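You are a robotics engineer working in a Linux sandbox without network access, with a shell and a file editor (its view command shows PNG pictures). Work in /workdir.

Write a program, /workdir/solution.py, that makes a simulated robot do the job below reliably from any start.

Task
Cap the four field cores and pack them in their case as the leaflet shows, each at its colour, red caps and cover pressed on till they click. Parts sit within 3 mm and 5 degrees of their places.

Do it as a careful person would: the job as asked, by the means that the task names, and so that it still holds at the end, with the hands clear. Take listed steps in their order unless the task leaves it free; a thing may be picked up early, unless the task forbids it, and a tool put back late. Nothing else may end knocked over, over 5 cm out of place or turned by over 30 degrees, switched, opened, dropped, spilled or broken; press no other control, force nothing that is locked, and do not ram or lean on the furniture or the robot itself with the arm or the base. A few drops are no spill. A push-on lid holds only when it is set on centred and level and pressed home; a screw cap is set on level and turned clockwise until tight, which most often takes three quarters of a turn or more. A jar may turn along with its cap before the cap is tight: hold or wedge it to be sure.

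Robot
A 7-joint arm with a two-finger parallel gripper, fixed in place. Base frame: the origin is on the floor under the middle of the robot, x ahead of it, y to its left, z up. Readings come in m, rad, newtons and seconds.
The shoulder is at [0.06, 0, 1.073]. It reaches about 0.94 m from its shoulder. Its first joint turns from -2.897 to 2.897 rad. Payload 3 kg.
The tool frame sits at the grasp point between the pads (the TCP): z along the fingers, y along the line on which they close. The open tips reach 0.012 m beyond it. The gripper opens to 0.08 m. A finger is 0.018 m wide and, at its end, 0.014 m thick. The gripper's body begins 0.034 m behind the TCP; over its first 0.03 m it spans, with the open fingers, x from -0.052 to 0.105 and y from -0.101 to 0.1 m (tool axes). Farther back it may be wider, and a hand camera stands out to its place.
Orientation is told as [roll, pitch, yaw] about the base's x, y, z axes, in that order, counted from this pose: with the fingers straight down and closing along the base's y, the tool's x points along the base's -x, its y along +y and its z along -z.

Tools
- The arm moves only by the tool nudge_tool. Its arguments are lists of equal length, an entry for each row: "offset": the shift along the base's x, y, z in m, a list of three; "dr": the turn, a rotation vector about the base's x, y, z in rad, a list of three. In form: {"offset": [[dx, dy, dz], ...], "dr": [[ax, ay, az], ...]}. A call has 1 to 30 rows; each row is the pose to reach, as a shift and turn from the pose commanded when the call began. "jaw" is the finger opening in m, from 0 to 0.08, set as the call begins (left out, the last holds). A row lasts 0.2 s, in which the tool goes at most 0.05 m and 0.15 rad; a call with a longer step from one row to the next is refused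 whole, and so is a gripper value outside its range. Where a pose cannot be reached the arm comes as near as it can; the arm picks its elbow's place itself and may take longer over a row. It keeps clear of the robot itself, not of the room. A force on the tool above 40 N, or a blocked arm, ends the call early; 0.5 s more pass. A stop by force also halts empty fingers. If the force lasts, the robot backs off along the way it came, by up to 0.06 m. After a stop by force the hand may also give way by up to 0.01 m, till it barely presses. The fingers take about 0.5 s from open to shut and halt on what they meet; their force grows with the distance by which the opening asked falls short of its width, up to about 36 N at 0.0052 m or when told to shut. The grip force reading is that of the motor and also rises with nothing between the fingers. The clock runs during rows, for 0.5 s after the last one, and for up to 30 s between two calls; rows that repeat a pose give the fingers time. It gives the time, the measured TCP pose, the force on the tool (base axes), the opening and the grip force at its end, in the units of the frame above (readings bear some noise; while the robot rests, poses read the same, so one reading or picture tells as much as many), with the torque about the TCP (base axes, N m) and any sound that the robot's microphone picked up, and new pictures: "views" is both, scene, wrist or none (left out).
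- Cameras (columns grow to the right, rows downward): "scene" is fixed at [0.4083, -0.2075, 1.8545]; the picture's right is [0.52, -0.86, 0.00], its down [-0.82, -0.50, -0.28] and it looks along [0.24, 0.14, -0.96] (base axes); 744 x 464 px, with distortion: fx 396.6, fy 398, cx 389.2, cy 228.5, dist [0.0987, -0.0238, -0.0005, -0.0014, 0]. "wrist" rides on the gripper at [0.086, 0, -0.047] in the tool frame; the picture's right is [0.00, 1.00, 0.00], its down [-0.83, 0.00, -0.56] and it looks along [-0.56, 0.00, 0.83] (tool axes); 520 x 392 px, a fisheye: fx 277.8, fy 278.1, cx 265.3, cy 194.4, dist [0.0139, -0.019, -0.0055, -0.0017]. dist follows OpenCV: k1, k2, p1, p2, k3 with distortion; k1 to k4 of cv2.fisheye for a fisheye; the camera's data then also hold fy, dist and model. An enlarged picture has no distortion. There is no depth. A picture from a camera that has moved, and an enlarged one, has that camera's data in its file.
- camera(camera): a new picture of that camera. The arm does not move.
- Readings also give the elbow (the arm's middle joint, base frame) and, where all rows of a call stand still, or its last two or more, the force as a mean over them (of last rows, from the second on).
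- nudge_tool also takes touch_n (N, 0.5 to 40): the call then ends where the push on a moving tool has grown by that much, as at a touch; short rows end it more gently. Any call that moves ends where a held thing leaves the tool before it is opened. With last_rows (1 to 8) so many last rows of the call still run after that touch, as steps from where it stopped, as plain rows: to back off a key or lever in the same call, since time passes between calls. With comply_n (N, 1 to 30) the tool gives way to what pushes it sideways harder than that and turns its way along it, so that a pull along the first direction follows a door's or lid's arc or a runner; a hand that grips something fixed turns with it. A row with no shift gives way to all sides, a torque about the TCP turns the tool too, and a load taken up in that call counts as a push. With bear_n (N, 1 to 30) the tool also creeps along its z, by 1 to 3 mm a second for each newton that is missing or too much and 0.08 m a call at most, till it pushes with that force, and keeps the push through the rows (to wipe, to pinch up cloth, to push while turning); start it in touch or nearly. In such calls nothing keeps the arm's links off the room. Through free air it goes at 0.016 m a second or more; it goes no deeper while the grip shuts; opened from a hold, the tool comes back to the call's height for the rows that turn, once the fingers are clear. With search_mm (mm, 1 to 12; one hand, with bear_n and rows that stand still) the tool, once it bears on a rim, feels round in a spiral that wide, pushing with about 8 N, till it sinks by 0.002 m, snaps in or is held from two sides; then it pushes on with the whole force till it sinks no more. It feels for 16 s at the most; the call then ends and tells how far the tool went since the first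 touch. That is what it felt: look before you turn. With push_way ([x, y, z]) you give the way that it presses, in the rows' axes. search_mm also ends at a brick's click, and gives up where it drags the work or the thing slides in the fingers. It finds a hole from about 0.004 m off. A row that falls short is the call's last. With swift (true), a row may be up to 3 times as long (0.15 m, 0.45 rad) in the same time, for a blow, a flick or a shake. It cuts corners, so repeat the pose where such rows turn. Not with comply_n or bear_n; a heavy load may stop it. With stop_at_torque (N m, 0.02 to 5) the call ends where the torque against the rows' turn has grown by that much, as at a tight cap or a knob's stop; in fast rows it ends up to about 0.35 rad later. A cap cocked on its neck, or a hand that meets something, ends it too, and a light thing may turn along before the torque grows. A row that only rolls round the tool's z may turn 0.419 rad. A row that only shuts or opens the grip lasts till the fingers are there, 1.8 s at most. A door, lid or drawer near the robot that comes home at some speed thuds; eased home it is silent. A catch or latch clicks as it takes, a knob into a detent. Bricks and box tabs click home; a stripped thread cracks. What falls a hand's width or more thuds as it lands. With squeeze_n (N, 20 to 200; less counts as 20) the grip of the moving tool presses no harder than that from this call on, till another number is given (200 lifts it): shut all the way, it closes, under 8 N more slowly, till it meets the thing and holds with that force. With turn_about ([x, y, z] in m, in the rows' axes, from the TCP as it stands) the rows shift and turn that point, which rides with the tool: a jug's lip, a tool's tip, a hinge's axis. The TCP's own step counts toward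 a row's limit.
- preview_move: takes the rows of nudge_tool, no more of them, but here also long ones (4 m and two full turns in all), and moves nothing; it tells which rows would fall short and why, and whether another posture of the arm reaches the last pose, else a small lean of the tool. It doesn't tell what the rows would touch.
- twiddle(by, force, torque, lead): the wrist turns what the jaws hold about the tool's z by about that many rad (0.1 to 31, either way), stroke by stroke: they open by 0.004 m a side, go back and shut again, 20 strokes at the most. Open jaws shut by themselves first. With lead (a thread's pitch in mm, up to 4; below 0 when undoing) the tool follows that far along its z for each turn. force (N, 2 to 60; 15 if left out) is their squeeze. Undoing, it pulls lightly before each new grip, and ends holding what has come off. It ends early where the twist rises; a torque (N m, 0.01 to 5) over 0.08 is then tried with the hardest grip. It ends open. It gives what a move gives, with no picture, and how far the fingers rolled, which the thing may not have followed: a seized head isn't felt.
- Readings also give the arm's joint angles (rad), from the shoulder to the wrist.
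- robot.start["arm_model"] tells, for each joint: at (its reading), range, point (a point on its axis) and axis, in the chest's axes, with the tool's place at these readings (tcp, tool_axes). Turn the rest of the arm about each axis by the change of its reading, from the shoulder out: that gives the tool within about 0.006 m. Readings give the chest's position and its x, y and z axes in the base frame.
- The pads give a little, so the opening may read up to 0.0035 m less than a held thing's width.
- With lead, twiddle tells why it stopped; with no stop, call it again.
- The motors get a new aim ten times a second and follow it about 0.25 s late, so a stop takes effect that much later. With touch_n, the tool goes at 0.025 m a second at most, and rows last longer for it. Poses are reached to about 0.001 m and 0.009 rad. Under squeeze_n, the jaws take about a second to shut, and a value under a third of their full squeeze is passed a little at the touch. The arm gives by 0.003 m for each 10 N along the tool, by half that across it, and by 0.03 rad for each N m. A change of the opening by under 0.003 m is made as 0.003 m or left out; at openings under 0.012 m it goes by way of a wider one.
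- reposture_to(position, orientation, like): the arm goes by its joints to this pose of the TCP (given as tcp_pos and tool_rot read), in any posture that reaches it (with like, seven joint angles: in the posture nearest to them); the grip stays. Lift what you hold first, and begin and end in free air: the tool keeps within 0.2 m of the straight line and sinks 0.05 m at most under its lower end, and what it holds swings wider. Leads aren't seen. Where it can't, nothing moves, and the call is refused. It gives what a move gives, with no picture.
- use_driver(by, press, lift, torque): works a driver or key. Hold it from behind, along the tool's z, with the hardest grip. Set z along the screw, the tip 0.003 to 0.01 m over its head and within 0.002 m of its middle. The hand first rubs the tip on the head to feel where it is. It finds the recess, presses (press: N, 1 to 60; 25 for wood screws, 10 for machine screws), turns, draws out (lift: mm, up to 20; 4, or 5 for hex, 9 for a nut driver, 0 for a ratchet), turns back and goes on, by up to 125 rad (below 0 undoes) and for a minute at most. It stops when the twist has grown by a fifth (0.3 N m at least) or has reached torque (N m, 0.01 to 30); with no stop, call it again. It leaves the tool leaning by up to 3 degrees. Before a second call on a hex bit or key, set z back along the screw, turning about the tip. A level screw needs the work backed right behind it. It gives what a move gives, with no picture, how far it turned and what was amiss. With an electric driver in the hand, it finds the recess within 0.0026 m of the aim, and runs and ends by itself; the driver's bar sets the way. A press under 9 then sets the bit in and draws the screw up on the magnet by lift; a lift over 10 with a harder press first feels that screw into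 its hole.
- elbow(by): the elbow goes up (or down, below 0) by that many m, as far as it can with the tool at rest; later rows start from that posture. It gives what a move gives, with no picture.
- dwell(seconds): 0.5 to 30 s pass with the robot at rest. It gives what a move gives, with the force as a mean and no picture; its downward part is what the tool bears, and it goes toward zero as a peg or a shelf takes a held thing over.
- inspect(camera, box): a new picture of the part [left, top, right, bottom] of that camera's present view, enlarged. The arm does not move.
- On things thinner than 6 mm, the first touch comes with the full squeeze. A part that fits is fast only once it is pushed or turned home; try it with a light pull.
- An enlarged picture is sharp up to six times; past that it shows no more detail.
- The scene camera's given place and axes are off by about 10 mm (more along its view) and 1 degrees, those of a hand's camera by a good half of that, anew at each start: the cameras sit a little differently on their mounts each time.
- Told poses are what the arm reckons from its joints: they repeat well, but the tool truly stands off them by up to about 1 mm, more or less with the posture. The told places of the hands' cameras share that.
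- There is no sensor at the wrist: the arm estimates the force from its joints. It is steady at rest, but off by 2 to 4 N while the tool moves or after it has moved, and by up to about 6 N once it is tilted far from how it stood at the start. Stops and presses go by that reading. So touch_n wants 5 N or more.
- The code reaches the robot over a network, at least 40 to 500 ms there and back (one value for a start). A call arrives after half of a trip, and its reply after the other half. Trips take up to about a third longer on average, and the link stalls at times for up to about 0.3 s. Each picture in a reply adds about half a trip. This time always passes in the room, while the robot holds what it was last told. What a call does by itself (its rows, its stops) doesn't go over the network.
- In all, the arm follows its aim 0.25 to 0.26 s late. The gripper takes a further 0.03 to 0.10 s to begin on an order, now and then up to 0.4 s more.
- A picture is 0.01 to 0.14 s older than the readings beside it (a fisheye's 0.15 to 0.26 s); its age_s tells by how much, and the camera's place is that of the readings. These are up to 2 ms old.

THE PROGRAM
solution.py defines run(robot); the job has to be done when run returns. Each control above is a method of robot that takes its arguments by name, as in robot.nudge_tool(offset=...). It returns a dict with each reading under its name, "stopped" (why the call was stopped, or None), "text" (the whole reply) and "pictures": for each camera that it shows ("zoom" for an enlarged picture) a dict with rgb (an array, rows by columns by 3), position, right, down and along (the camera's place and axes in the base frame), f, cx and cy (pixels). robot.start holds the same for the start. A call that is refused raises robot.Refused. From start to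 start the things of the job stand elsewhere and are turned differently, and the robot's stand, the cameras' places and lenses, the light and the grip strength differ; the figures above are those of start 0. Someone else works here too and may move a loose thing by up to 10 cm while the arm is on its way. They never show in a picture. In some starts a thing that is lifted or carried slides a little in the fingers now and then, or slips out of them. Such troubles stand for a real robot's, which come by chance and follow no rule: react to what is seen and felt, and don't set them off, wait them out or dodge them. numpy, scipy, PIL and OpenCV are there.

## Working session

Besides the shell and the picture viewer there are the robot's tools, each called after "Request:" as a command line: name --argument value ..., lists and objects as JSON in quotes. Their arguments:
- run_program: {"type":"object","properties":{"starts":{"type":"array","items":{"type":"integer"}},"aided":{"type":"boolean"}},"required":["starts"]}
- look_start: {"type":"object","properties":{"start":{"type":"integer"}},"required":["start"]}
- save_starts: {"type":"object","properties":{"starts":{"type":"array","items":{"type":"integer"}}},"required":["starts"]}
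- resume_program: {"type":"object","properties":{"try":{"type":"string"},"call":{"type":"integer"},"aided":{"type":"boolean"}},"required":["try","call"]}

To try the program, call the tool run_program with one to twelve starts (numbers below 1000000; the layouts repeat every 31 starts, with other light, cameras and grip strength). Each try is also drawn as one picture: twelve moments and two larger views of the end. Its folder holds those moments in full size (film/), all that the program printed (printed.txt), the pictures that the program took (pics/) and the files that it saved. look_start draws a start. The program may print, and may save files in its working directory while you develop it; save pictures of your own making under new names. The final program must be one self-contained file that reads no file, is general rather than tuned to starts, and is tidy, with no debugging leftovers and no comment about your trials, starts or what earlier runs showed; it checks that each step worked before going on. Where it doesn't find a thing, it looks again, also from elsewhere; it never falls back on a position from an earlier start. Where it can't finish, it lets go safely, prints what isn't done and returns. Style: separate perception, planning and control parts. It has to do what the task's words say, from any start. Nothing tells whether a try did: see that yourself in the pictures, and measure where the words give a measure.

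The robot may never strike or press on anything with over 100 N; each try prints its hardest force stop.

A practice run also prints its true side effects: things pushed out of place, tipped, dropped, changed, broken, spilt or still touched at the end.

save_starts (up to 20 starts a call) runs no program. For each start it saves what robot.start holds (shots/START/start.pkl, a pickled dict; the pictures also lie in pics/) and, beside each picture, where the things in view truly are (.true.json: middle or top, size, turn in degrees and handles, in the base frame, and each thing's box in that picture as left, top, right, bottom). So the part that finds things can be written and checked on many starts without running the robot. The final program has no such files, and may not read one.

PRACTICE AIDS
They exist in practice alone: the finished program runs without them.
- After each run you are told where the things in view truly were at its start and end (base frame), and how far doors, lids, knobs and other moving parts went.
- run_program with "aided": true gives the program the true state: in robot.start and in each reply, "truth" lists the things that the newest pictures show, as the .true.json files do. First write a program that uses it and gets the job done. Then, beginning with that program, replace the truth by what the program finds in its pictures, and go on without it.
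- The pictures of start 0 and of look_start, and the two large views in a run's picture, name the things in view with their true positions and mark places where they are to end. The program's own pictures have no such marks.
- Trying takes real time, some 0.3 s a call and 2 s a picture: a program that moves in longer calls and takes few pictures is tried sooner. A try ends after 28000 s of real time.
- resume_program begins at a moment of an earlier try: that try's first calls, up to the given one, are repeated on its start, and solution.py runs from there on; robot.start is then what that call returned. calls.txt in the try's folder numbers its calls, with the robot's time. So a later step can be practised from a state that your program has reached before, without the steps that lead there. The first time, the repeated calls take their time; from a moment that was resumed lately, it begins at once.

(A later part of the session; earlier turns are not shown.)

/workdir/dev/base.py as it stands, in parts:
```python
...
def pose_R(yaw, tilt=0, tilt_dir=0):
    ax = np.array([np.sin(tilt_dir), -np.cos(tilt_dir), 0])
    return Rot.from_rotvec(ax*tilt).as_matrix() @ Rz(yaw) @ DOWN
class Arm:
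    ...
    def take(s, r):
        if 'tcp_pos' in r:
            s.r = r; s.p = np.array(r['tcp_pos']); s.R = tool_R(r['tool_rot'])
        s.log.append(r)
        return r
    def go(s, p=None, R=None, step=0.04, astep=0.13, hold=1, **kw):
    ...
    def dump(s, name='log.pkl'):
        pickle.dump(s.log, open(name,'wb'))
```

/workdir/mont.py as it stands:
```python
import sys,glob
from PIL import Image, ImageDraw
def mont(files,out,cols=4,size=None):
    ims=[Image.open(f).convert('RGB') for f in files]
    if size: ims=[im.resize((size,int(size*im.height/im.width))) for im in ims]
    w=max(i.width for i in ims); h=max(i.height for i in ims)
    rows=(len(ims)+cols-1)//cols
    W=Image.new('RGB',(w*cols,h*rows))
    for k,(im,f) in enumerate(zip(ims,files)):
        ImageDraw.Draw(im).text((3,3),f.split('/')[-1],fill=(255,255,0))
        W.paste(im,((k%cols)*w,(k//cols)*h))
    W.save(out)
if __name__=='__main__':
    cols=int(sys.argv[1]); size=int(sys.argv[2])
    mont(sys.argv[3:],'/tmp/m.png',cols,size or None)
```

View /tmp/m.png

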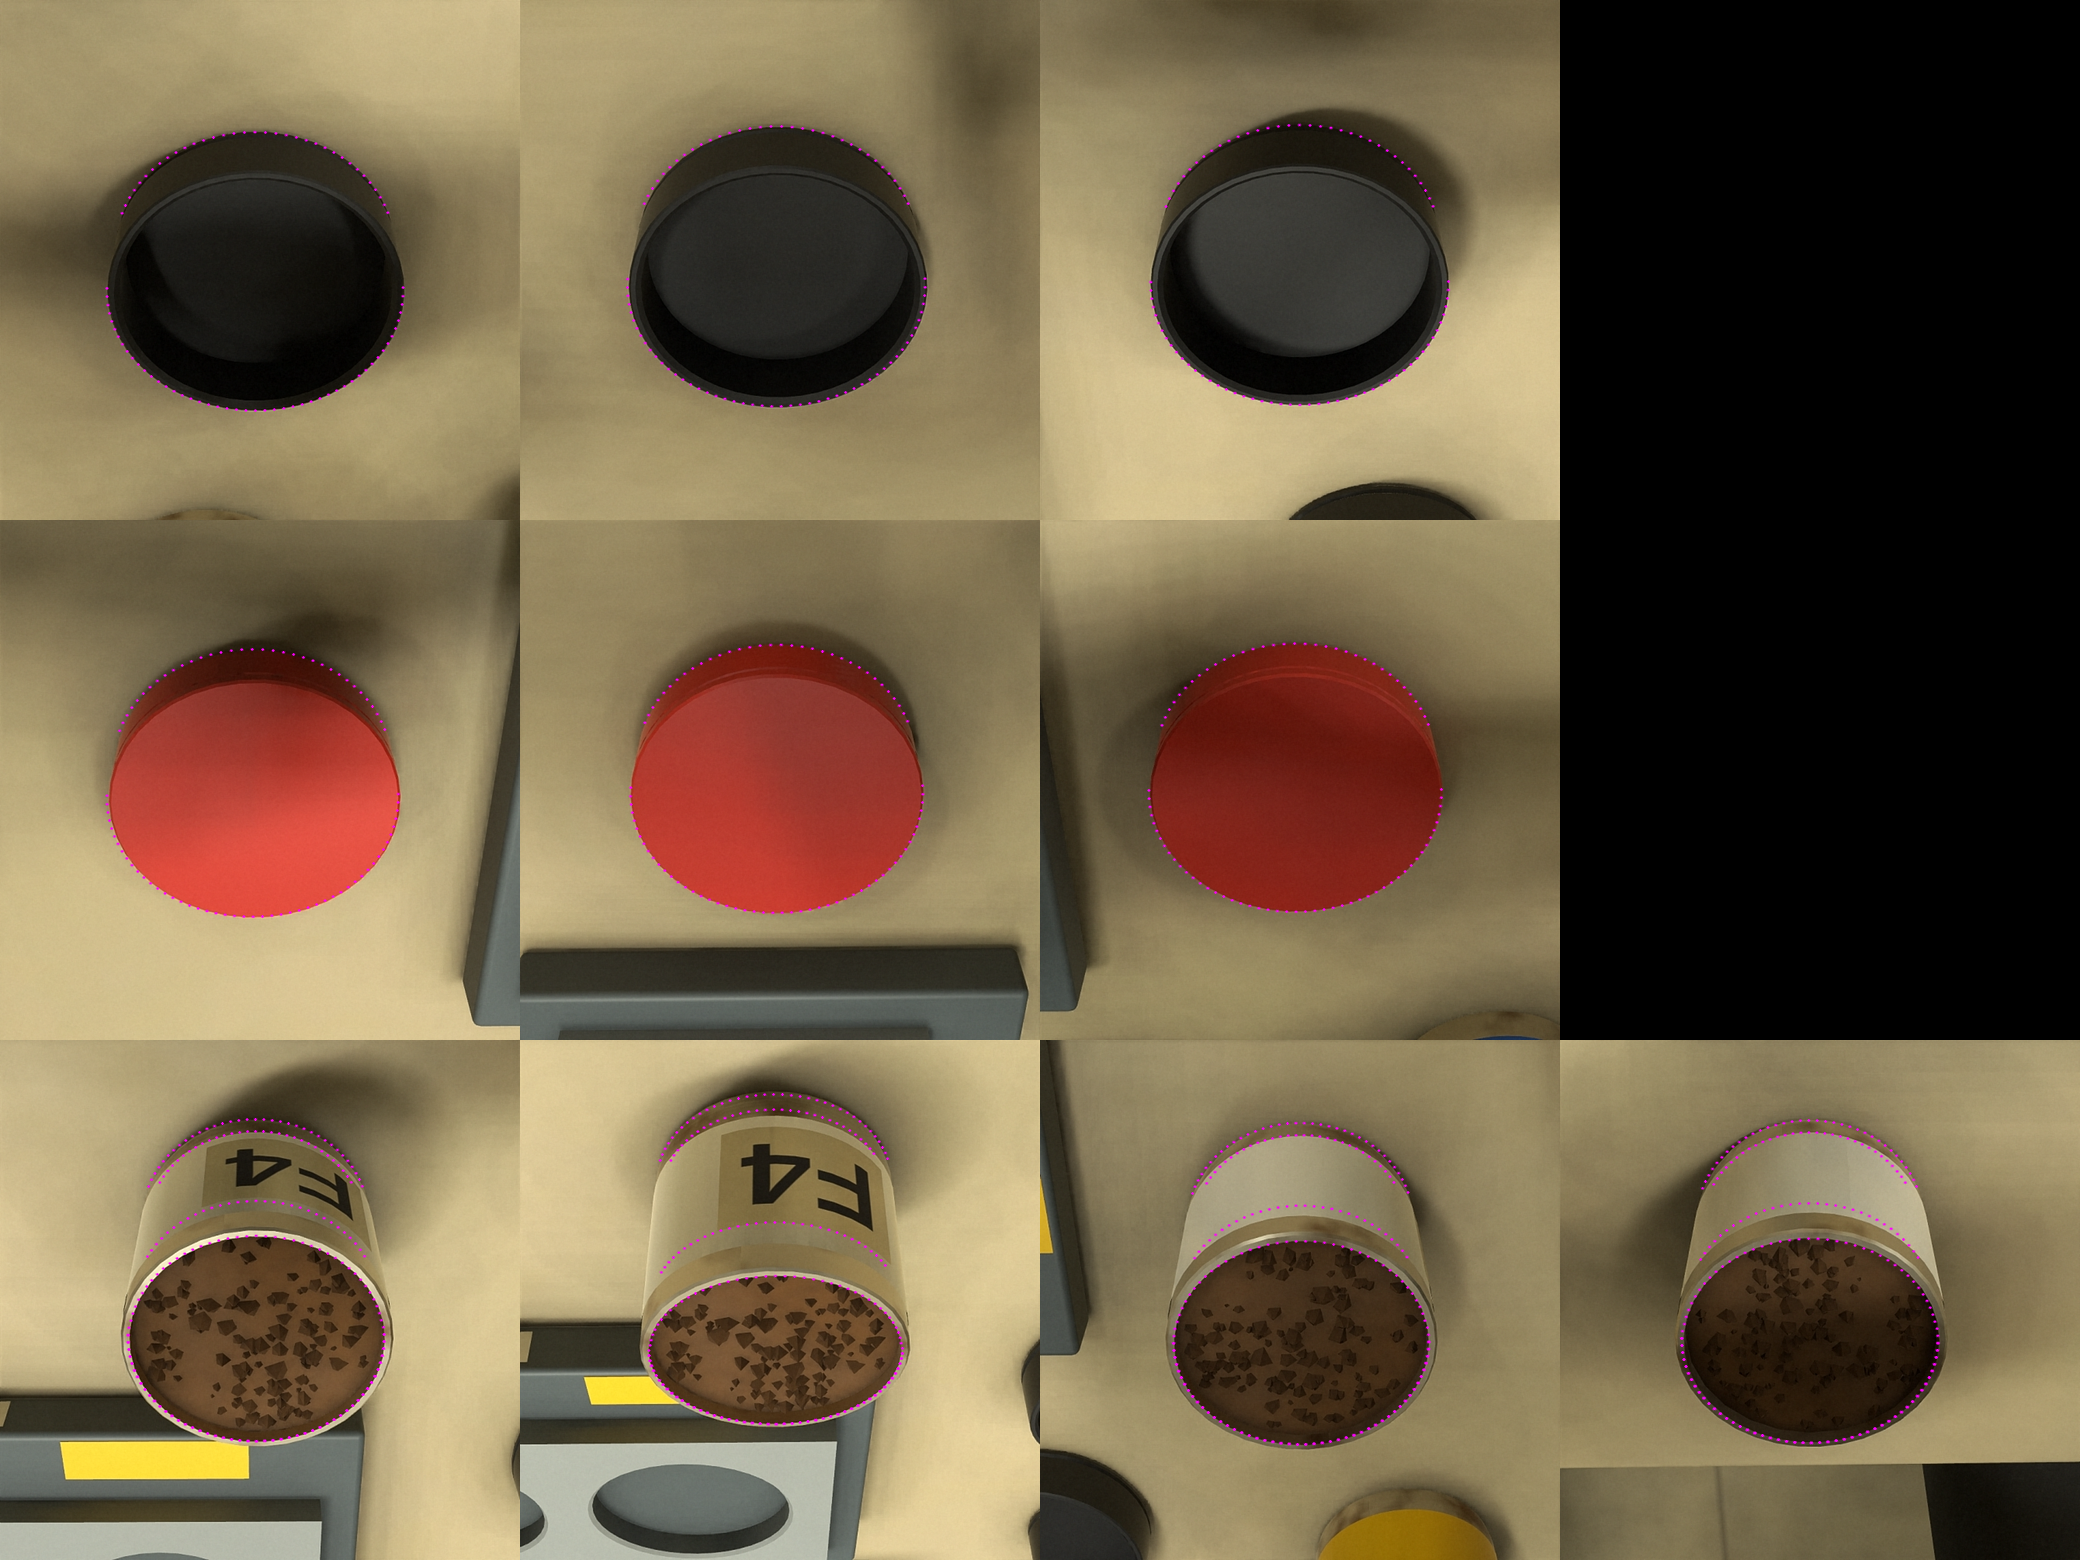

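View /tmp/m1.png

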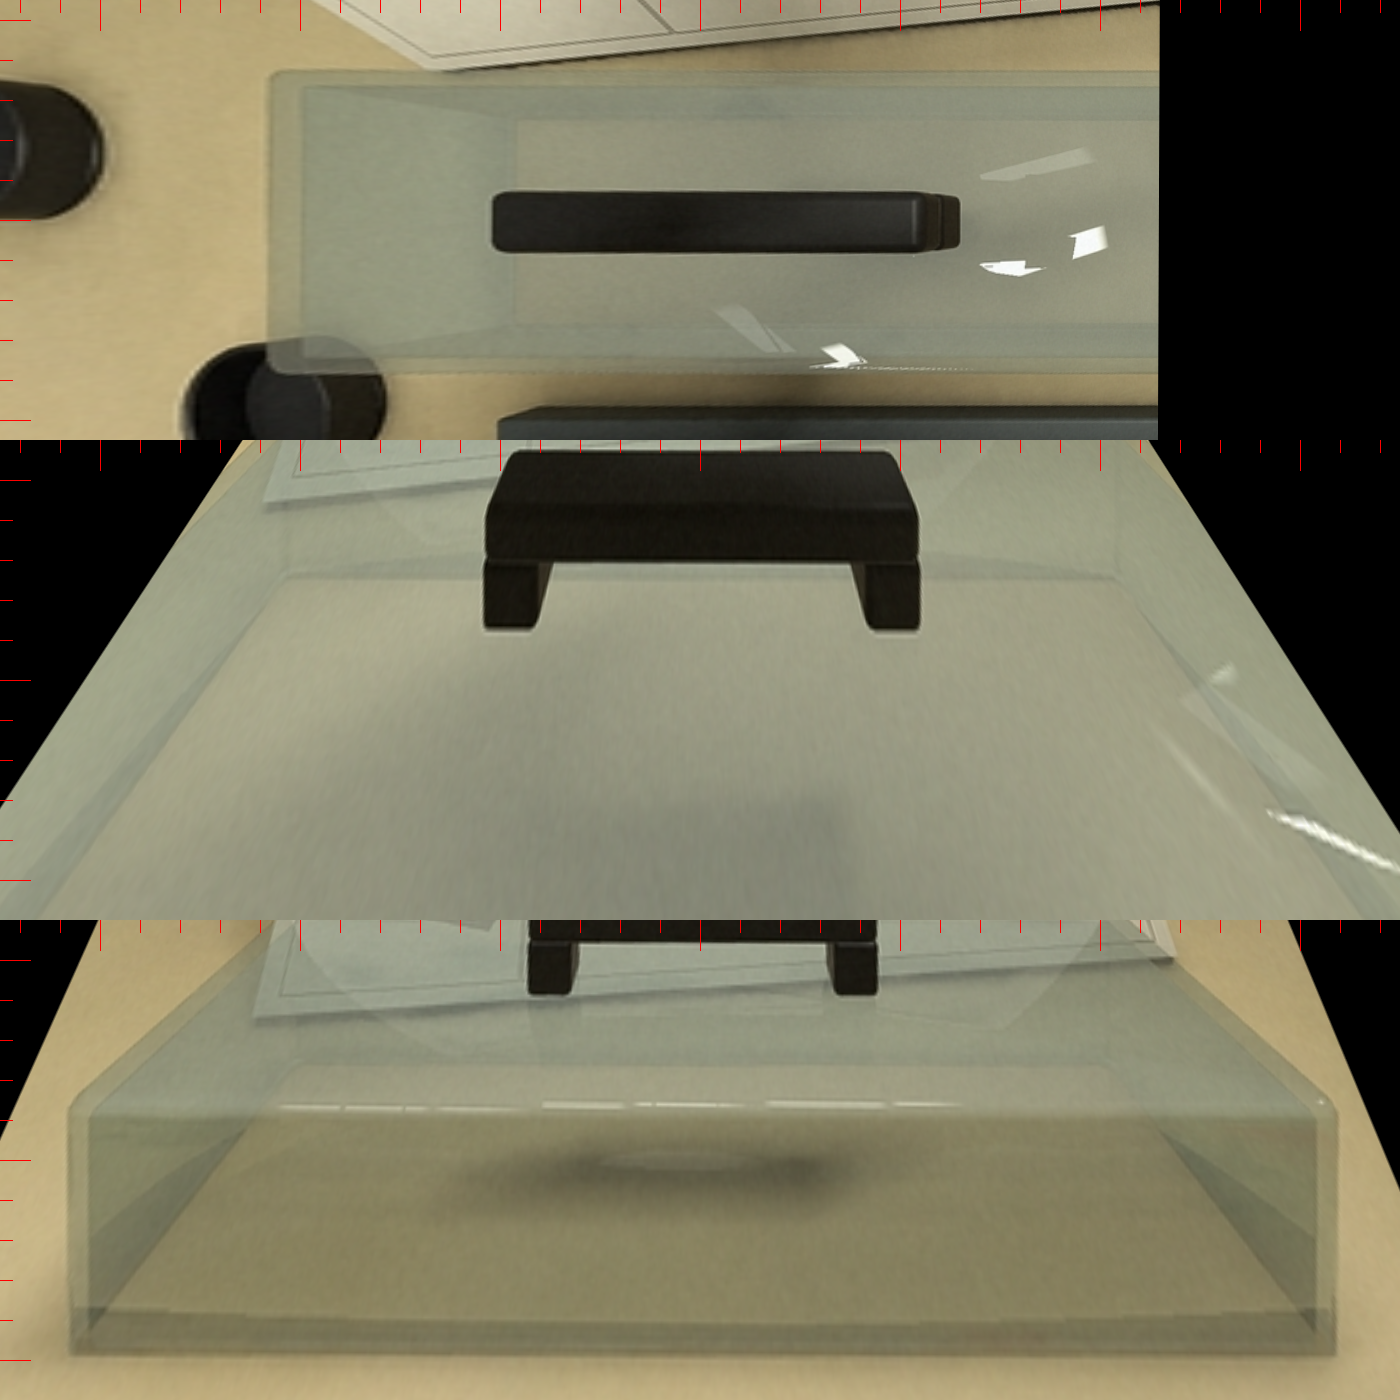

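```bash
cd /workdir; cat dev/base.py > solution.py; cat >> solution.py <<'EOF'
def run(robot):
    a = Arm(robot)
    def say(tag,r): 
        extra=[l for l in r['text'].split('\n') if not l.startswith(('time','tcp_pos','tool_rot','wrist_','width','gripper_f','joint','elbow','chest','mean force'))]
        print(tag,r['tcp_pos'],r['tool_rot'],r['wrist_force'],r.get('mean force'),r['width'],r['gripper_force'],r['stopped'],extra,[k for k in r if k not in robot.start and not k.startswith(('joints','mean'))])
    def zoom(): a.take(robot.inspect(camera='wrist',box=[115,90,415,390]))
    def pick(x,y,z,yaw):
        a.go([a.p[0],a.p[1],.9]); a.go([x,y,.9],pose_R(yaw),jaw=.08); a.go([x,y,z+.03],pose_R(yaw),hold=2); say('down',a.go([x,y,z],pose_R(yaw),hold=2))
        say('grip',a.go(jaw=0,squeeze_n=20,hold=6)); say('lift',a.go([x,y,.9],hold=2,views='wrist')); zoom()
    def over(x,y,z,yaw):
        a.go([x,y,.9],pose_R(yaw)); a.go([x,y,z],pose_R(yaw),hold=2); say('over',a.go([x,y,z],pose_R(yaw),hold=3,views='wrist')); zoom()
    a.go([.45,.03,.85],pose_R(np.pi/2)); a.go([.45,.03,.765],hold=2)
    say('table',a.go([.45,.03,.745],step=.002,touch_n=5)); say('rest',a.take(robot.dwell(seconds=1)))
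    a.go([.45,.03,.765],jaw=0,hold=4,views='wrist'); zoom()
    say('table shut',a.go([.45,.03,.745],step=.002,touch_n=5)); say('rest',a.take(robot.dwell(seconds=1)))
    W=(.5552,.144)
    pick(.5097,.2707,.7605,np.pi/2); over(*W,.795,np.pi/2)
    say('seat',a.go([*W,.77],step=.002,touch_n=5,views='wrist')); say('rest',a.take(robot.dwell(seconds=1)))
    say('open',a.go(jaw=.07,hold=3)); say('up',a.go([*W,.86],views='wrist',hold=2)); zoom()
    pick(.405,.284,.778,np.pi/2); over(*W,.82,np.pi/2)
    say('seat',a.go([*W,.79],step=.002,touch_n=5,views='wrist')); say('rest',a.take(robot.dwell(seconds=1)))
    say('open',a.go(jaw=.07,hold=3)); say('up',a.go([*W,.89],views='wrist',hold=2)); zoom()
    pick(.5471,-.1893,.755,np.pi/2); over(*W,.835,np.pi/2)
    say('seat',a.go([*W,.805],step=.002,touch_n=5,views='wrist')); say('rest',a.take(robot.dwell(seconds=1)))
    for i in range(8):
        r=a.take(robot.nudge_tool(offset=[[0,0,-.001]]*3,dr=[[0,0,0]]*3)); say('press',r)
        if r['wrist_force'][2]>28: break
    say('open',a.go(jaw=.07,hold=3)); say('up',a.go([*W,.89],views='wrist',hold=2)); zoom()
    a.go([.689,.049,.9],jaw=.04)
    pick(.689,.049,.826,np.pi/2)
    a.go([.689,.049,.91]); a.go([.5552,.03,.91]); over(.5552,.03,.865,np.pi/2)
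    say('seat',a.go([.5552,.03,.835],step=.002,touch_n=5,views='wrist')); say('rest',a.take(robot.dwell(seconds=1)))
    for i in range(12):
        r=a.take(robot.nudge_tool(offset=[[0,0,-.001]]*3,dr=[[0,0,0]]*3)); say('press',r)
        if r['wrist_force'][2]>30: break
    say('open',a.go(jaw=.05,hold=3)); say('up',a.go([.5552,.03,.95],views='wrist',hold=2)); zoom()
    a.dump()
EOF
```

```text
(no output)
```

Request:
run_program --starts '[19]' --aided true

```text
start 19: the program ran to its end; ended at 139 s after 95 calls; force stops 1, the hardest at 40 N; side effects: none; picture: runs/006_start19/film.png
truly, at the start (base frame, m): foot cap middle [0.51, 0.271, 0.748], turned -50.0 degrees; field core middle [0.405, 0.284, 0.765], turned -124.0 degrees; foot cap middle [0.516, 0.393, 0.748], turned 75.0 degrees; field core middle [0.435, -0.146, 0.765], turned -55.0 degrees; foot cap middle [0.61, 0.292, 0.748], turned -160.0 degrees; field core middle [0.446, -0.241, 0.765], turned -149.0 degrees; foot cap middle [0.719, 0.414, 0.748], turned 153.0 degrees; field core middle [0.436, 0.17, 0.765], turned -107.0 degrees; top cap middle [0.547, -0.189, 0.746], turned -4.0 degrees; top cap middle [0.481, -0.337, 0.746], turned 8.0 degrees; top cap middle [0.682, -0.225, 0.746], turned -5.0 degrees; top cap middle [0.666, -0.377, 0.746], turned 142.0 degrees; case cover middle [0.689, 0.049, 0.786], turned -90.0 degrees; core case middle [0.549, 0.03, 0.752], turned -90.0 degrees
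truly, at the end (base frame, m): foot cap middle [0.556, 0.144, 0.764], turned -51.0 degrees; field core middle [0.557, 0.145, 0.784], turned -124.0 degrees; foot cap middle [0.516, 0.393, 0.748], turned 75.0 degrees; field core middle [0.435, -0.146, 0.765], turned -55.0 degrees; foot cap middle [0.61, 0.292, 0.748], turned -160.0 degrees; field core middle [0.446, -0.241, 0.765], turned -149.0 degrees; foot cap middle [0.719, 0.414, 0.748], turned 153.0 degrees; field core middle [0.436, 0.17, 0.765], turned -107.0 degrees; top cap middle [0.557, 0.145, 0.807], turned -4.0 degrees; top cap middle [0.481, -0.337, 0.746], turned 8.0 degrees; top cap middle [0.682, -0.225, 0.746], turned -5.0 degrees; top cap middle [0.666, -0.377, 0.746], turned 142.0 degrees; case cover middle [0.555, 0.03, 0.803], turned -90.0 degrees; core case middle [0.549, 0.03, 0.752], turned -90.0 degrees; leaflet middle [0.869, 0.038, 0.873], turned -84.0 degrees
l got"] ['stops so far', 'stopped in row 14']
rest [0.5554, 0.0304, 0.8435] [0.0, 0.0, 1.568] [-1.0, 1.5, -1.8] [-0.96, 1.51, -1.79] 0.0158 17.9 None ['stops so far: 1, the hardest at 40 N'] ['stops so far']
press [0.5554, 0.0303, 0.8435] [0.0, 0.0, 1.568] [-1.1, 1.5, 1.1] [-1.36, 1.52, 0.71] 0.0158 17.8 None ['stops so far: 1, the hardest at 40 N'] ['stops so far']
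press [0.5554, 0.0303, 0.8435] [0.0, 0.0, 1.568] [-1.5, 1.5, 3.9] [-1.65, 1.54, 3.76] 0.0158 18.3 None ['stops so far: 1, the hardest at 40 N'] ['stops so far']
press [0.5555, 0.0304, 0.8434] [0.0, 0.0, 1.568] [-2.3, 1.3, 6.3] [-2.36, 1.5, 6.38] 0.0158 17.9 None ['stops so far: 1, the hardest at 40 N'] ['stops so far']
press [0.5555, 0.0304, 0.8434] [0.0, 0.0, 1.568] [-3.2, 1.4, 8.8] [-3.23, 1.47, 8.78] 0.0158 17.9 None ['stops so far: 1, the hardest at 40 N'] ['stops so far']
press [0.5556, 0.0304, 0.8434] [0.0, 0.0, 1.568] [-4.0, 1.4, 11.1] [-4.1, 1.4, 11.19] 0.0158 18.3 None ['stops so far: 1, the hardest at 40 N'] ['stops so far']
press [0.5556, 0.0304, 0.8434] [0.0, 0.0, 1.568] [-5.0, 1.4, 13.6] [-4.98, 1.34, 13.62] 0.0158 18.0 None ['stops so far: 1, the hardest at 40 N'] ['stops so far']
press [0.5557, 0.0304, 0.8433] [0.0, 0.0, 1.568] [-5.9, 1.3, 16.0] [-5.77, 1.28, 15.67] 0.0158 17.9 None ['stops so far: 1, the hardest at 40 N'] ['stops so far']
press [0.5557, 0.0303, 0.8433] [0.0, 0.0, 1.569] [-5.7, 3.2, 18.1] [-5.82, 2.83, 17.76] 0.0158 17.6 None ['stops so far: 1, the hardest at 40 N'] ['stops so far']
press [0.5559, 0.0302, 0.8431] [0.0, 0.0, 1.569] [-7.2, 1.2, 20.5] [-6.78, 1.87, 19.76] 0.0158 18.0 None ['stops so far: 1, the hardest at 40 N'] ['stops so far']
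press [0.5559, 0.0303, 0.8431] [0.0, 0.0, 1.569] [-7.2, 1.3, 20.4] [-7.15, 1.29, 20.48] 0.0158 17.5 None ['stops so far: 1, the hardest at 40 N'] ['stops so far']
press [0.5554, 0.0303, 0.8417] [-0.002, -0.002, 1.569] [-8.4, 0.3, 20.7] [-8.41, 0.4, 20.58] 0.0158 17.8 None ['heard: snap', 'stops so far: 1, the hardest at 40 N'] ['heard', 'stops so far']
press [0.5554, 0.0303, 0.8417] [-0.002, -0.002, 1.569] [-8.6, 0.2, 22.2] [-8.52, 0.19, 22.28] 0.0158 18.0 None ['stops so far: 1, the hardest at 40 N'] ['stops so far']
open [0.5562, 0.0304, 0.8417] [0.0, 0.0, 1.567] [0.1, 0.0, -0.1] [-0.3, 0.12, -0.3] 0.0502 0.2 None ['stops so far: 1, the hardest at 40 N'] ['stops so far']
up [0.5541, 0.0292, 0.9402] [0.0, 0.0, 1.567] [0.8, 0.3, 0.8] [0.53, 0.57, 1.1] 0.0502 0.0 None ['stops so far: 1, the hardest at 40 N'] ['stops so far']
```

```bash
cd /workdir; d=$(ls -d runs/* | tail -1); cat $d/printed.txt; python3 mont.py 5 400 $d/pics/*zoom.png
```

```text
table [0.4504, 0.0306, 0.7681] [-0.002, 0.002, 1.571] [0.1, -0.1, 0.4] None 0.0799 0.0 stopped in row 2: the force on the tool changed by as much as was asked; the commanded pose now lies on the row's line, as far along as the tool got ['stops so far: 1, the hardest at 40 N', "stopped in row 2: the force on the tool changed by as much as was asked; the commanded pose now lies on the row's line, as far along as the tool got"] ['stops so far', 'stopped in row 2']
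rest [0.4504, 0.0306, 0.7681] [-0.002, 0.002, 1.571] [0.3, 0.0, 0.4] [0.22, -0.01, 0.45] 0.0799 0.2 None ['stops so far: 1, the hardest at 40 N'] ['stops so far']
table shut [0.4499, 0.0295, 0.7524] [-0.002, 0.002, 1.573] [-1.7, -0.6, 2.4] None 0.0 23.3 stopped in row 9: the force on the tool changed by as much as was asked; the commanded pose now lies on the row's line, as far along as the tool got ['stops so far: 1, the hardest at 40 N', "stopped in row 9: the force on the tool changed by as much as was asked; the commanded pose now lies on the row's line, as far along as the tool got"] ['stops so far', 'stopped in row 9']
rest [0.4499, 0.0295, 0.7524] [-0.002, 0.002, 1.571] [-0.2, -0.2, -0.5] [-0.15, -0.23, -0.43] 0.0 23.3 None ['stops so far: 1, the hardest at 40 N'] ['stops so far']
down [0.5091, 0.2709, 0.7606] [-0.002, 0.002, 1.578] [0.7, -0.3, 0.1] [0.47, -0.58, 0.01] 0.0799 0.1 None ['stops so far: 1, the hardest at 40 N'] ['stops so far']
grip [0.5092, 0.2711, 0.7607] [-0.002, 0.002, 1.578] [0.8, -0.3, 0.2] [0.8, -0.34, 0.13] 0.0581 17.2 None ['stops so far: 1, the hardest at 40 N'] ['stops so far']
lift [0.5095, 0.2698, 0.8997] [-0.002, 0.002, 1.578] [-0.8, -0.1, 0.5] [-0.72, -0.11, 0.52] 0.0581 17.7 None ['stops so far: 1, the hardest at 40 N'] ['stops so far']
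over [0.5553, 0.1435, 0.795] [0.002, -0.003, 1.574] [-0.1, 0.4, 0.4] [0.0, 0.49, 0.46] 0.0581 17.7 None ['stops so far: 1, the hardest at 40 N'] ['stops so far']
seat [0.5556, 0.1441, 0.7765] [0.002, -0.003, 1.574] [1.3, -1.2, -0.1] None 0.0581 17.8 stopped in row 12: the force on the tool changed by as much as was asked; the commanded pose now lies on the row's line, as far along as the tool got ['stops so far: 1, the hardest at 40 N', "stopped in row 12: the force on the tool changed by as much as was asked; the commanded pose now lies on the row's line, as far along as the tool got"] ['stops so far', 'stopped in row 12']
rest [0.5556, 0.1442, 0.7766] [0.002, -0.003, 1.574] [1.3, -1.0, -0.5] [1.33, -1.09, -0.42] 0.0581 17.7 None ['stops so far: 1, the hardest at 40 N'] ['stops so far']
open [0.5557, 0.1441, 0.7767] [0.003, 0.002, 1.569] [0.9, -1.0, -0.8] [0.93, -0.75, -0.74] 0.07 0.1 None ['stops so far: 1, the hardest at 40 N'] ['stops so far']
up [0.555, 0.1435, 0.8594] [0.003, 0.002, 1.569] [0.2, -0.9, 1.7] [0.32, -0.59, 1.97] 0.07 0.1 None ['stops so far: 1, the hardest at 40 N'] ['stops so far']
down [0.4045, 0.2844, 0.7782] [0.0, -0.004, 1.565] [-1.2, 0.0, 1.2] [-0.76, -0.08, 0.63] 0.0799 0.0 None ['stops so far: 1, the hardest at 40 N'] ['stops so far']
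grip [0.4046, 0.2844, 0.7783] [0.0, -0.002, 1.565] [0.1, -0.9, 3.5] [-0.67, -0.27, 2.22] 0.0531 18.0 None ['stops so far: 1, the hardest at 40 N'] ['stops so far']
lift [0.4058, 0.2839, 0.8997] [-0.004, 0.0, 1.566] [0.0, 1.3, -3.0] [0.32, 0.62, -2.38] 0.0531 17.7 None ['stops so far: 1, the hardest at 40 N'] ['stops so far']
over [0.5551, 0.1441, 0.8191] [-0.005, 0.002, 1.569] [-0.1, 0.5, -1.6] [0.03, 0.5, -1.58] 0.0531 18.1 None ['stops so far: 1, the hardest at 40 N'] ['stops so far']
seat [0.5552, 0.1446, 0.7974] [-0.005, 0.002, 1.569] [0.4, -0.3, -1.7] None 0.0531 18.4 stopped in row 14: the force on the tool changed by as much as was asked; the commanded pose now lies on the row's line, as far along as the tool got ['stops so far: 1, the hardest at 40 N', "stopped in row 14: the force on the tool changed by as much as was asked; the commanded pose now lies on the row's line, as far along as the tool got"] ['stops so far', 'stopped in row 14']
rest [0.5553, 0.1446, 0.7974] [-0.005, 0.002, 1.569] [0.3, -0.3, -1.8] [0.31, -0.31, -1.76] 0.0531 18.0 None ['stops so far: 1, the hardest at 40 N'] ['stops so far']
open [0.5553, 0.1446, 0.7973] [-0.005, 0.002, 1.569] [0.7, -0.2, 0.6] [0.61, -0.26, 0.29] 0.0703 0.1 None ['stops so far: 1, the hardest at 40 N'] ['stops so far']
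up [0.5554, 0.1433, 0.89] [-0.005, 0.002, 1.569] [0.2, 0.7, 1.5] [0.05, 0.5, 1.48] 0.0703 0.0 None ['stops so far: 1, the hardest at 40 N'] ['stops so far']
down [0.5473, -0.1894, 0.7551] [0.0, -0.001, 1.574] [0.7, -0.1, 0.9] [0.8, 0.07, 0.54] 0.0799 0.1 None ['stops so far: 1, the hardest at 40 N'] ['stops so far']
grip [0.5473, -0.1894, 0.7551] [0.0, -0.001, 1.574] [0.7, -0.1, 0.8] [0.73, -0.13, 0.83] 0.0584 17.6 None ['stops so far: 1, the hardest at 40 N'] ['stops so far']
lift [0.5467, -0.1894, 0.8994] [0.0, -0.001, 1.574] [-0.2, 0.9, 0.4] [-0.63, 0.81, 0.71] 0.0584 17.4 None ['stops so far: 1, the hardest at 40 N'] ['stops so far']
over [0.5552, 0.1446, 0.8351] [0.004, -0.002, 1.571] [1.8, -1.9, -0.1] [1.66, -1.67, -0.13] 0.0584 17.4 None ['stops so far: 1, the hardest at 40 N'] ['stops so far']
seat [0.5558, 0.1441, 0.8149] [0.004, -0.002, 1.571] [0.0, 1.0, 2.5] None 0.0584 17.6 stopped in row 13: the force on the tool changed by as much as was asked; the commanded pose now lies on the row's line, as far along as the tool got ['stops so far: 1, the hardest at 40 N', "stopped in row 13: the force on the tool changed by as much as was asked; the commanded pose now lies on the row's line, as far along as the tool got"] ['stops so far', 'stopped in row 13']
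rest [0.5558, 0.1441, 0.815] [0.004, -0.002, 1.571] [0.2, 0.8, 2.2] [0.15, 0.89, 2.14] 0.0584 17.5 None ['stops so far: 1, the hardest at 40 N'] ['stops so far']
press [0.5554, 0.1443, 0.8148] [0.004, -0.002, 1.571] [-0.1, 0.6, 3.5] [0.09, 0.47, 3.16] 0.0584 17.5 None ['stops so far: 1, the hardest at 40 N'] ['stops so far']
press [0.5556, 0.1445, 0.8148] [0.002, -0.002, 1.571] [-0.7, 0.7, 5.6] [-0.72, 0.54, 5.56] 0.0584 17.9 None ['stops so far: 1, the hardest at 40 N'] ['stops so far']
press [0.5558, 0.1443, 0.8147] [0.002, -0.004, 1.572] [-0.5, 1.5, 7.5] [-0.7, 1.47, 7.54] 0.0584 17.6 None ['stops so far: 1, the hardest at 40 N'] ['stops so far']
press [0.5559, 0.1446, 0.8146] [0.0, -0.004, 1.571] [-0.7, 0.3, 9.9] [-0.7, 0.13, 9.88] 0.0584 17.0 None ['stops so far: 1, the hardest at 40 N'] ['stops so far']
press [0.5563, 0.1446, 0.8146] [0.0, -0.004, 1.571] [-0.6, 0.9, 11.7] [-2.06, 1.47, 12.16] 0.0584 17.7 None ['stops so far: 1, the hardest at 40 N'] ['stops so far']
press [0.5563, 0.1445, 0.8146] [0.0, -0.004, 1.571] [-1.0, 0.7, 14.1] [-1.31, 0.79, 14.08] 0.0584 17.4 None ['stops so far: 1, the hardest at 40 N'] ['stops so far']
press [0.5565, 0.1446, 0.8144] [-0.002, -0.006, 1.571] [-1.7, 0.4, 15.8] [-1.85, 0.5, 15.84] 0.0584 17.5 None ['stops so far: 1, the hardest at 40 N'] ['stops so far']
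press [0.5567, 0.1446, 0.8142] [0.0, -0.006, 1.571] [-2.0, 0.4, 16.3] [-2.06, 0.32, 16.28] 0.0584 16.8 None ['stops so far: 1, the hardest at 40 N'] ['stops so far']
open [0.5565, 0.1447, 0.8146] [0.0, -0.006, 1.572] [0.8, 0.4, 0.9] [0.62, 0.31, 1.38] 0.0703 0.1 None ['heard: snap', 'stops so far: 1, the hardest at 40 N'] ['heard', 'stops so far']
up [0.5539, 0.1433, 0.8821] [0.0, -0.006, 1.572] [0.1, 0.1, 0.7] [-0.02, 0.15, 1.0] 0.0703 0.2 None ['stops so far: 1, the hardest at 40 N'] ['stops so far']
down [0.6892, 0.049, 0.8266] [0.0, -0.002, 1.569] [0.2, -1.0, -0.4] [0.56, -0.63, -0.82] 0.0799 0.1 None ['stops so far: 1, the hardest at 40 N'] ['stops so far']
grip [0.6893, 0.049, 0.8261] [0.0, -0.002, 1.572] [-0.8, 0.2, 0.8] [0.08, 0.14, 0.96] 0.0158 18.2 None ['stops so far: 1, the hardest at 40 N'] ['stops so far']
lift [0.6892, 0.0488, 0.8997] [0.001, -0.001, 1.575] [1.9, 0.1, -3.9] [1.06, 0.26, -3.44] 0.0158 18.0 None ['stops so far: 1, the hardest at 40 N'] ['stops so far']
over [0.5555, 0.0306, 0.8652] [0.002, 0.005, 1.564] [0.3, 1.2, -3.5] [0.26, 1.07, -3.62] 0.0158 17.9 None ['stops so far: 1, the hardest at 40 N'] ['stops so far']
seat [0.5554, 0.0303, 0.8435] [0.0, 0.0, 1.568] [-1.0, 1.6, -1.7] None 0.0158 18.0 stopped in row 14: the force on the tool changed by as much as was asked; the commanded pose now lies on the row's line, as far along as the tool got ['stops so far: 1, the hardest at 40 N', "stopped in row 14: the force on the tool changed by as much as was asked; the commanded pose now lies on the row's line, as far along as the tool got"] ['stops so far', 'stopped in row 14']
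rest [0.5554, 0.0304, 0.8435] [0.0, 0.0, 1.568] [-1.0, 1.5, -1.8] [-0.96, 1.51, -1.79] 0.0158 17.9 None ['stops so far: 1, the hardest at 40 N'] ['stops so far']
press [0.5554, 0.0303, 0.8435] [0.0, 0.0, 1.568] [-1.1, 1.5, 1.1] [-1.36, 1.52, 0.71] 0.0158 17.8 None ['stops so far: 1, the hardest at 40 N'] ['stops so far']
press [0.5554, 0.0303, 0.8435] [0.0, 0.0, 1.568] [-1.5, 1.5, 3.9] [-1.65, 1.54, 3.76] 0.0158 18.3 None ['stops so far: 1, the hardest at 40 N'] ['stops so far']
press [0.5555, 0.0304, 0.8434] [0.0, 0.0, 1.568] [-2.3, 1.3, 6.3] [-2.36, 1.5, 6.38] 0.0158 17.9 None ['stops so far: 1, the hardest at 40 N'] ['stops so far']
press [0.5555, 0.0304, 0.8434] [0.0, 0.0, 1.568] [-3.2, 1.4, 8.8] [-3.23, 1.47, 8.78] 0.0158 17.9 None ['stops so far: 1, the hardest at 40 N'] ['stops so far']
press [0.5556, 0.0304, 0.8434] [0.0, 0.0, 1.568] [-4.0, 1.4, 11.1] [-4.1, 1.4, 11.19] 0.0158 18.3 None ['stops so far: 1, the hardest at 40 N'] ['stops so far']
press [0.5556, 0.0304, 0.8434] [0.0, 0.0, 1.568] [-5.0, 1.4, 13.6] [-4.98, 1.34, 13.62] 0.0158 18.0 None ['stops so far: 1, the hardest at 40 N'] ['stops so far']
press [0.5557, 0.0304, 0.8433] [0.0, 0.0, 1.568] [-5.9, 1.3, 16.0] [-5.77, 1.28, 15.67] 0.0158 17.9 None ['stops so far: 1, the hardest at 40 N'] ['stops so far']
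press [0.5557, 0.0303, 0.8433] [0.0, 0.0, 1.569] [-5.7, 3.2, 18.1] [-5.82, 2.83, 17.76] 0.0158 17.6 None ['stops so far: 1, the hardest at 40 N'] ['stops so far']
press [0.5559, 0.0302, 0.8431] [0.0, 0.0, 1.569] [-7.2, 1.2, 20.5] [-6.78, 1.87, 19.76] 0.0158 18.0 None ['stops so far: 1, the hardest at 40 N'] ['stops so far']
press [0.5559, 0.0303, 0.8431] [0.0, 0.0, 1.569] [-7.2, 1.3, 20.4] [-7.15, 1.29, 20.48] 0.0158 17.5 None ['stops so far: 1, the hardest at 40 N'] ['stops so far']
press [0.5554, 0.0303, 0.8417] [-0.002, -0.002, 1.569] [-8.4, 0.3, 20.7] [-8.41, 0.4, 20.58] 0.0158 17.8 None ['heard: snap', 'stops so far: 1, the hardest at 40 N'] ['heard', 'stops so far']
press [0.5554, 0.0303, 0.8417] [-0.002, -0.002, 1.569] [-8.6, 0.2, 22.2] [-8.52, 0.19, 22.28] 0.0158 18.0 None ['stops so far: 1, the hardest at 40 N'] ['stops so far']
open [0.5562, 0.0304, 0.8417] [0.0, 0.0, 1.567] [0.1, 0.0, -0.1] [-0.3, 0.12, -0.3] 0.0502 0.2 None ['stops so far: 1, the hardest at 40 N'] ['stops so far']
up [0.5541, 0.0292, 0.9402] [0.0, 0.0, 1.567] [0.8, 0.3, 0.8] [0.53, 0.57, 1.1] 0.0502 0.0 None ['stops so far: 1, the hardest at 40 N'] ['stops so far']
```

View /tmp/m.png

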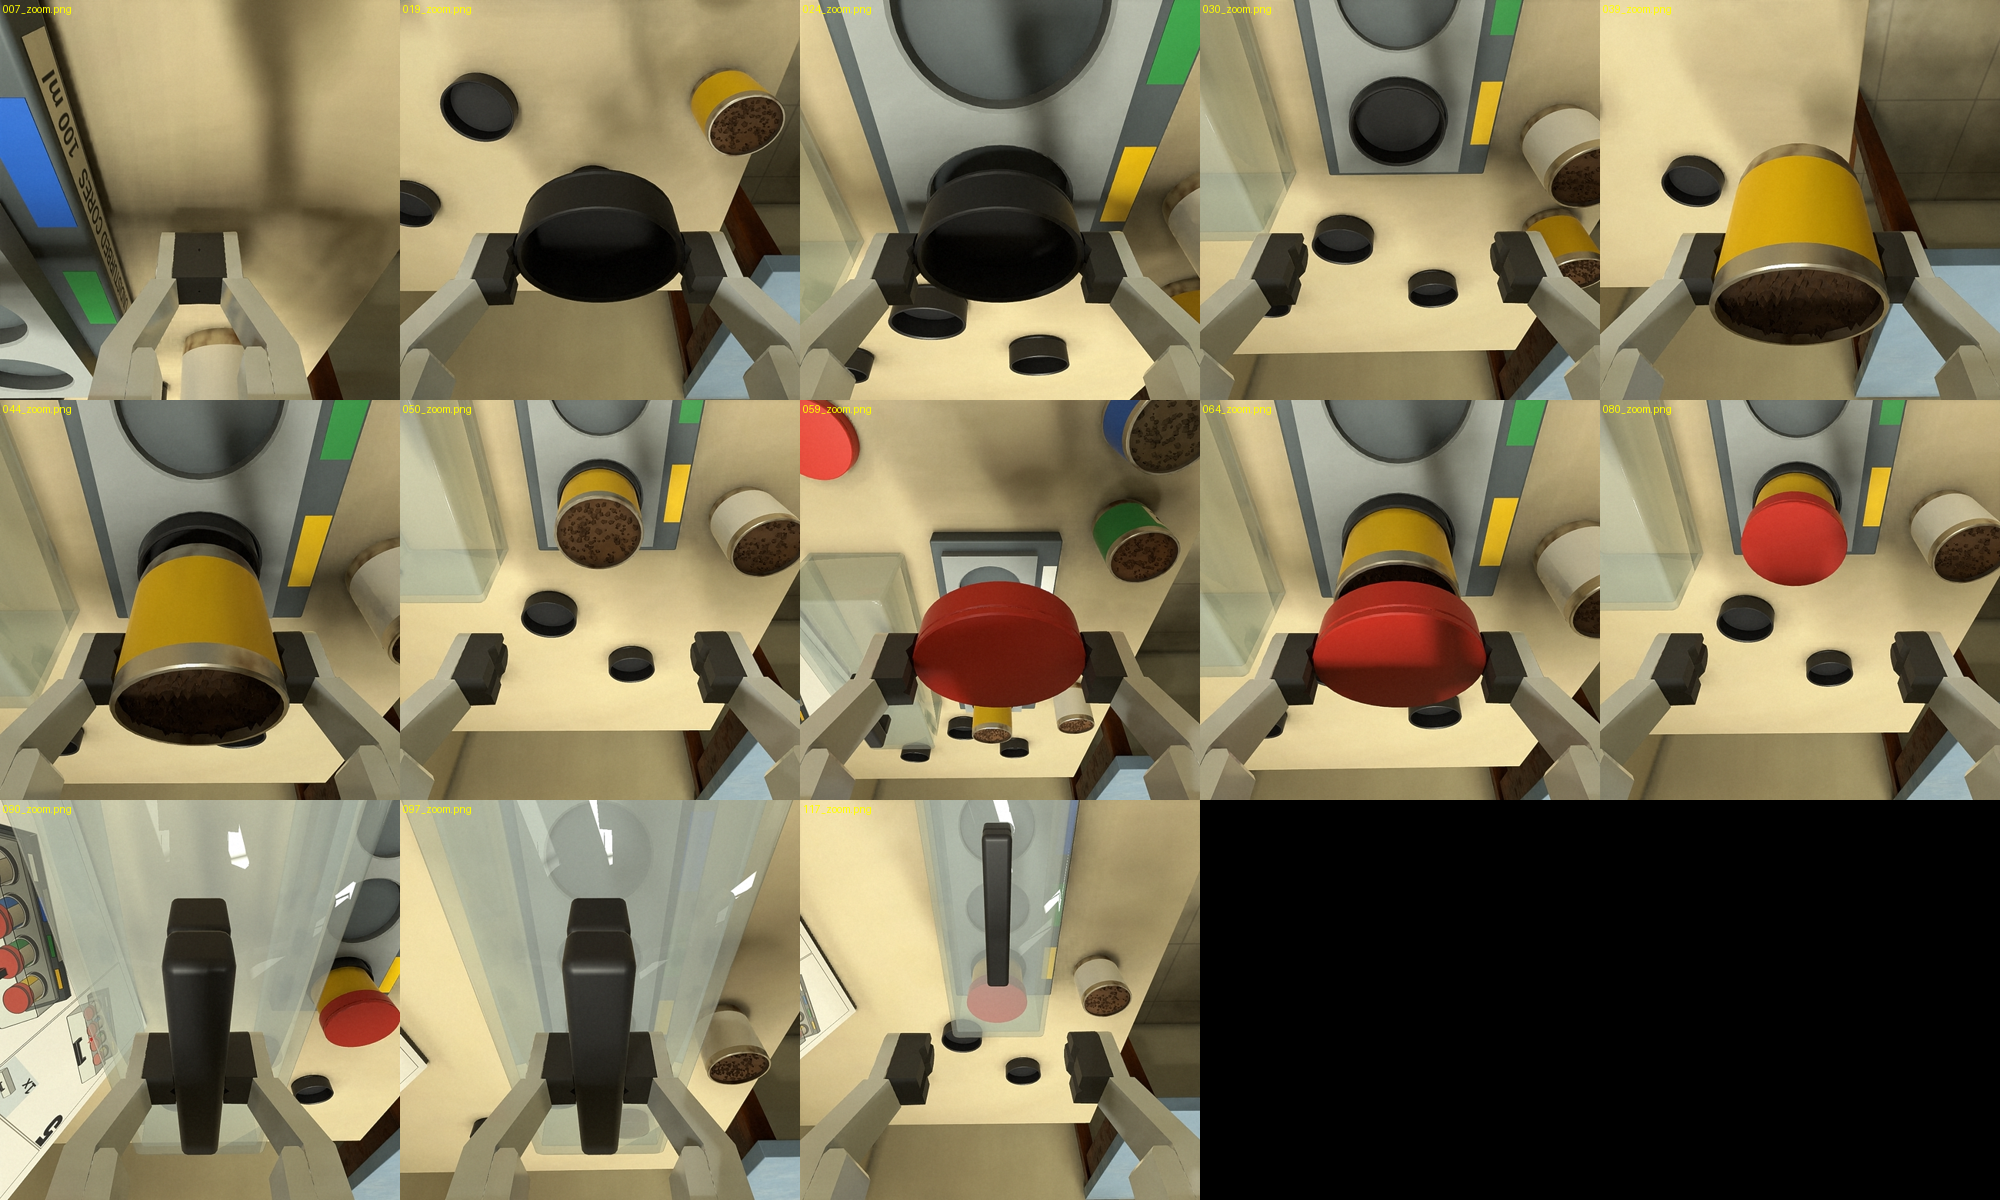

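```bash
cd /workdir; cat dev/base.py > solution.py; cat >> solution.py <<'EOF'
def run(robot):
    a = Arm(robot)
    s=robot.start['pictures']['scene']
    A=np.column_stack([s['right'],s['down'],s['along']])
    def pic(p,R):
        a.go(p,R,hold=3)
        q=(a.p-a.R[:,2]*.07-s['position'])@A; u=q[:2]/q[2]*s['f']+[s['cx'],s['cy']]
        a.take(robot.inspect(camera='scene',box=[int(max(0,u[0]-130)),int(max(0,u[1]-85)),int(u[0]+130),int(u[1]+85)]))
    a.go([.4,.3,1.1])
    p=np.array([.3,.5,1.1]); d=p-s['position']; az=np.arctan2(d[1],d[0]); el=np.arctan2(-d[2],np.hypot(d[0],d[1]))
    print(az,el)
    pic(p,pose_R(az,-el,az))
    pic(p,pose_R(az+np.pi/2,-el,az))
    pic(p,pose_R(az+np.pi,-el,az))
    a.dump()
EOF
```

```text
(no output)
```

Request:
run_program --starts '[5]'

```text
start 5: the program ran to its end; ended at 12 s after 7 calls; force stops 0; side effects: none; picture: runs/007_start5/film.png
truly, at the start (base frame, m): foot cap middle [0.203, 0.577, 0.748], turned -65.0 degrees; field core middle [0.033, 0.65, 0.765], turned -26.0 degrees; foot cap middle [0.173, 0.676, 0.748], turned -41.0 degrees; field core middle [0.423, 0.246, 0.765], turned -103.0 degrees; foot cap middle [0.325, 0.781, 0.748], turned 36.0 degrees; field core middle [0.515, 0.156, 0.765], turned -140.0 degrees; foot cap middle [0.078, 0.762, 0.748], turned 149.0 degrees; field core middle [0.172, 0.487, 0.765], turned 46.0 degrees; top cap middle [0.541, 0.269, 0.746], turned 66.0 degrees; top cap middle [0.63, 0.17, 0.746], turned 32.0 degrees; top cap middle [0.63, 0.433, 0.746], turned 36.0 degrees; top cap middle [0.738, 0.332, 0.746], turned 65.0 degrees; case cover middle [0.455, 0.605, 0.786], turned -40.0 degrees; core case middle [0.402, 0.445, 0.752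], turned -45.0 degrees
truly, at the end (base frame, m): foot cap middle [0.203, 0.577, 0.748], turned -65.0 degrees; field core middle [0.033, 0.65, 0.765], turned -26.0 degrees; foot cap middle [0.173, 0.676, 0.748], turned -41.0 degrees; field core middle [0.423, 0.246, 0.765], turned -103.0 degrees; foot cap middle [0.325, 0.781, 0.748], turned 36.0 degrees; field core middle [0.515, 0.156, 0.765], turned -140.0 degrees; foot cap middle [0.078, 0.762, 0.748], turned 149.0 degrees; field core middle [0.172, 0.487, 0.765], turned 46.0 degrees; top cap middle [0.541, 0.269, 0.746], turned 66.0 degrees; top cap middle [0.63, 0.17, 0.746], turned 32.0 degrees; top cap middle [0.63, 0.433, 0.746], turned 36.0 degrees; top cap middle [0.738, 0.332, 0.746], turned 65.0 degrees; case cover middle [0.455, 0.605, 0.786], turned -40.0 degrees; core case middle [0.402, 0.445, 0.752], turned -45.0 degrees
-0.07196708079305325 0.5897613257227536
```

```bash
cd /workdir; d=$(ls -d runs/* | tail -1); cat $d/printed.txt; python3 mont.py 2 0 $d/pics/*zoom.png
```

```text
-0.07196708079305325 0.5897613257227536
```

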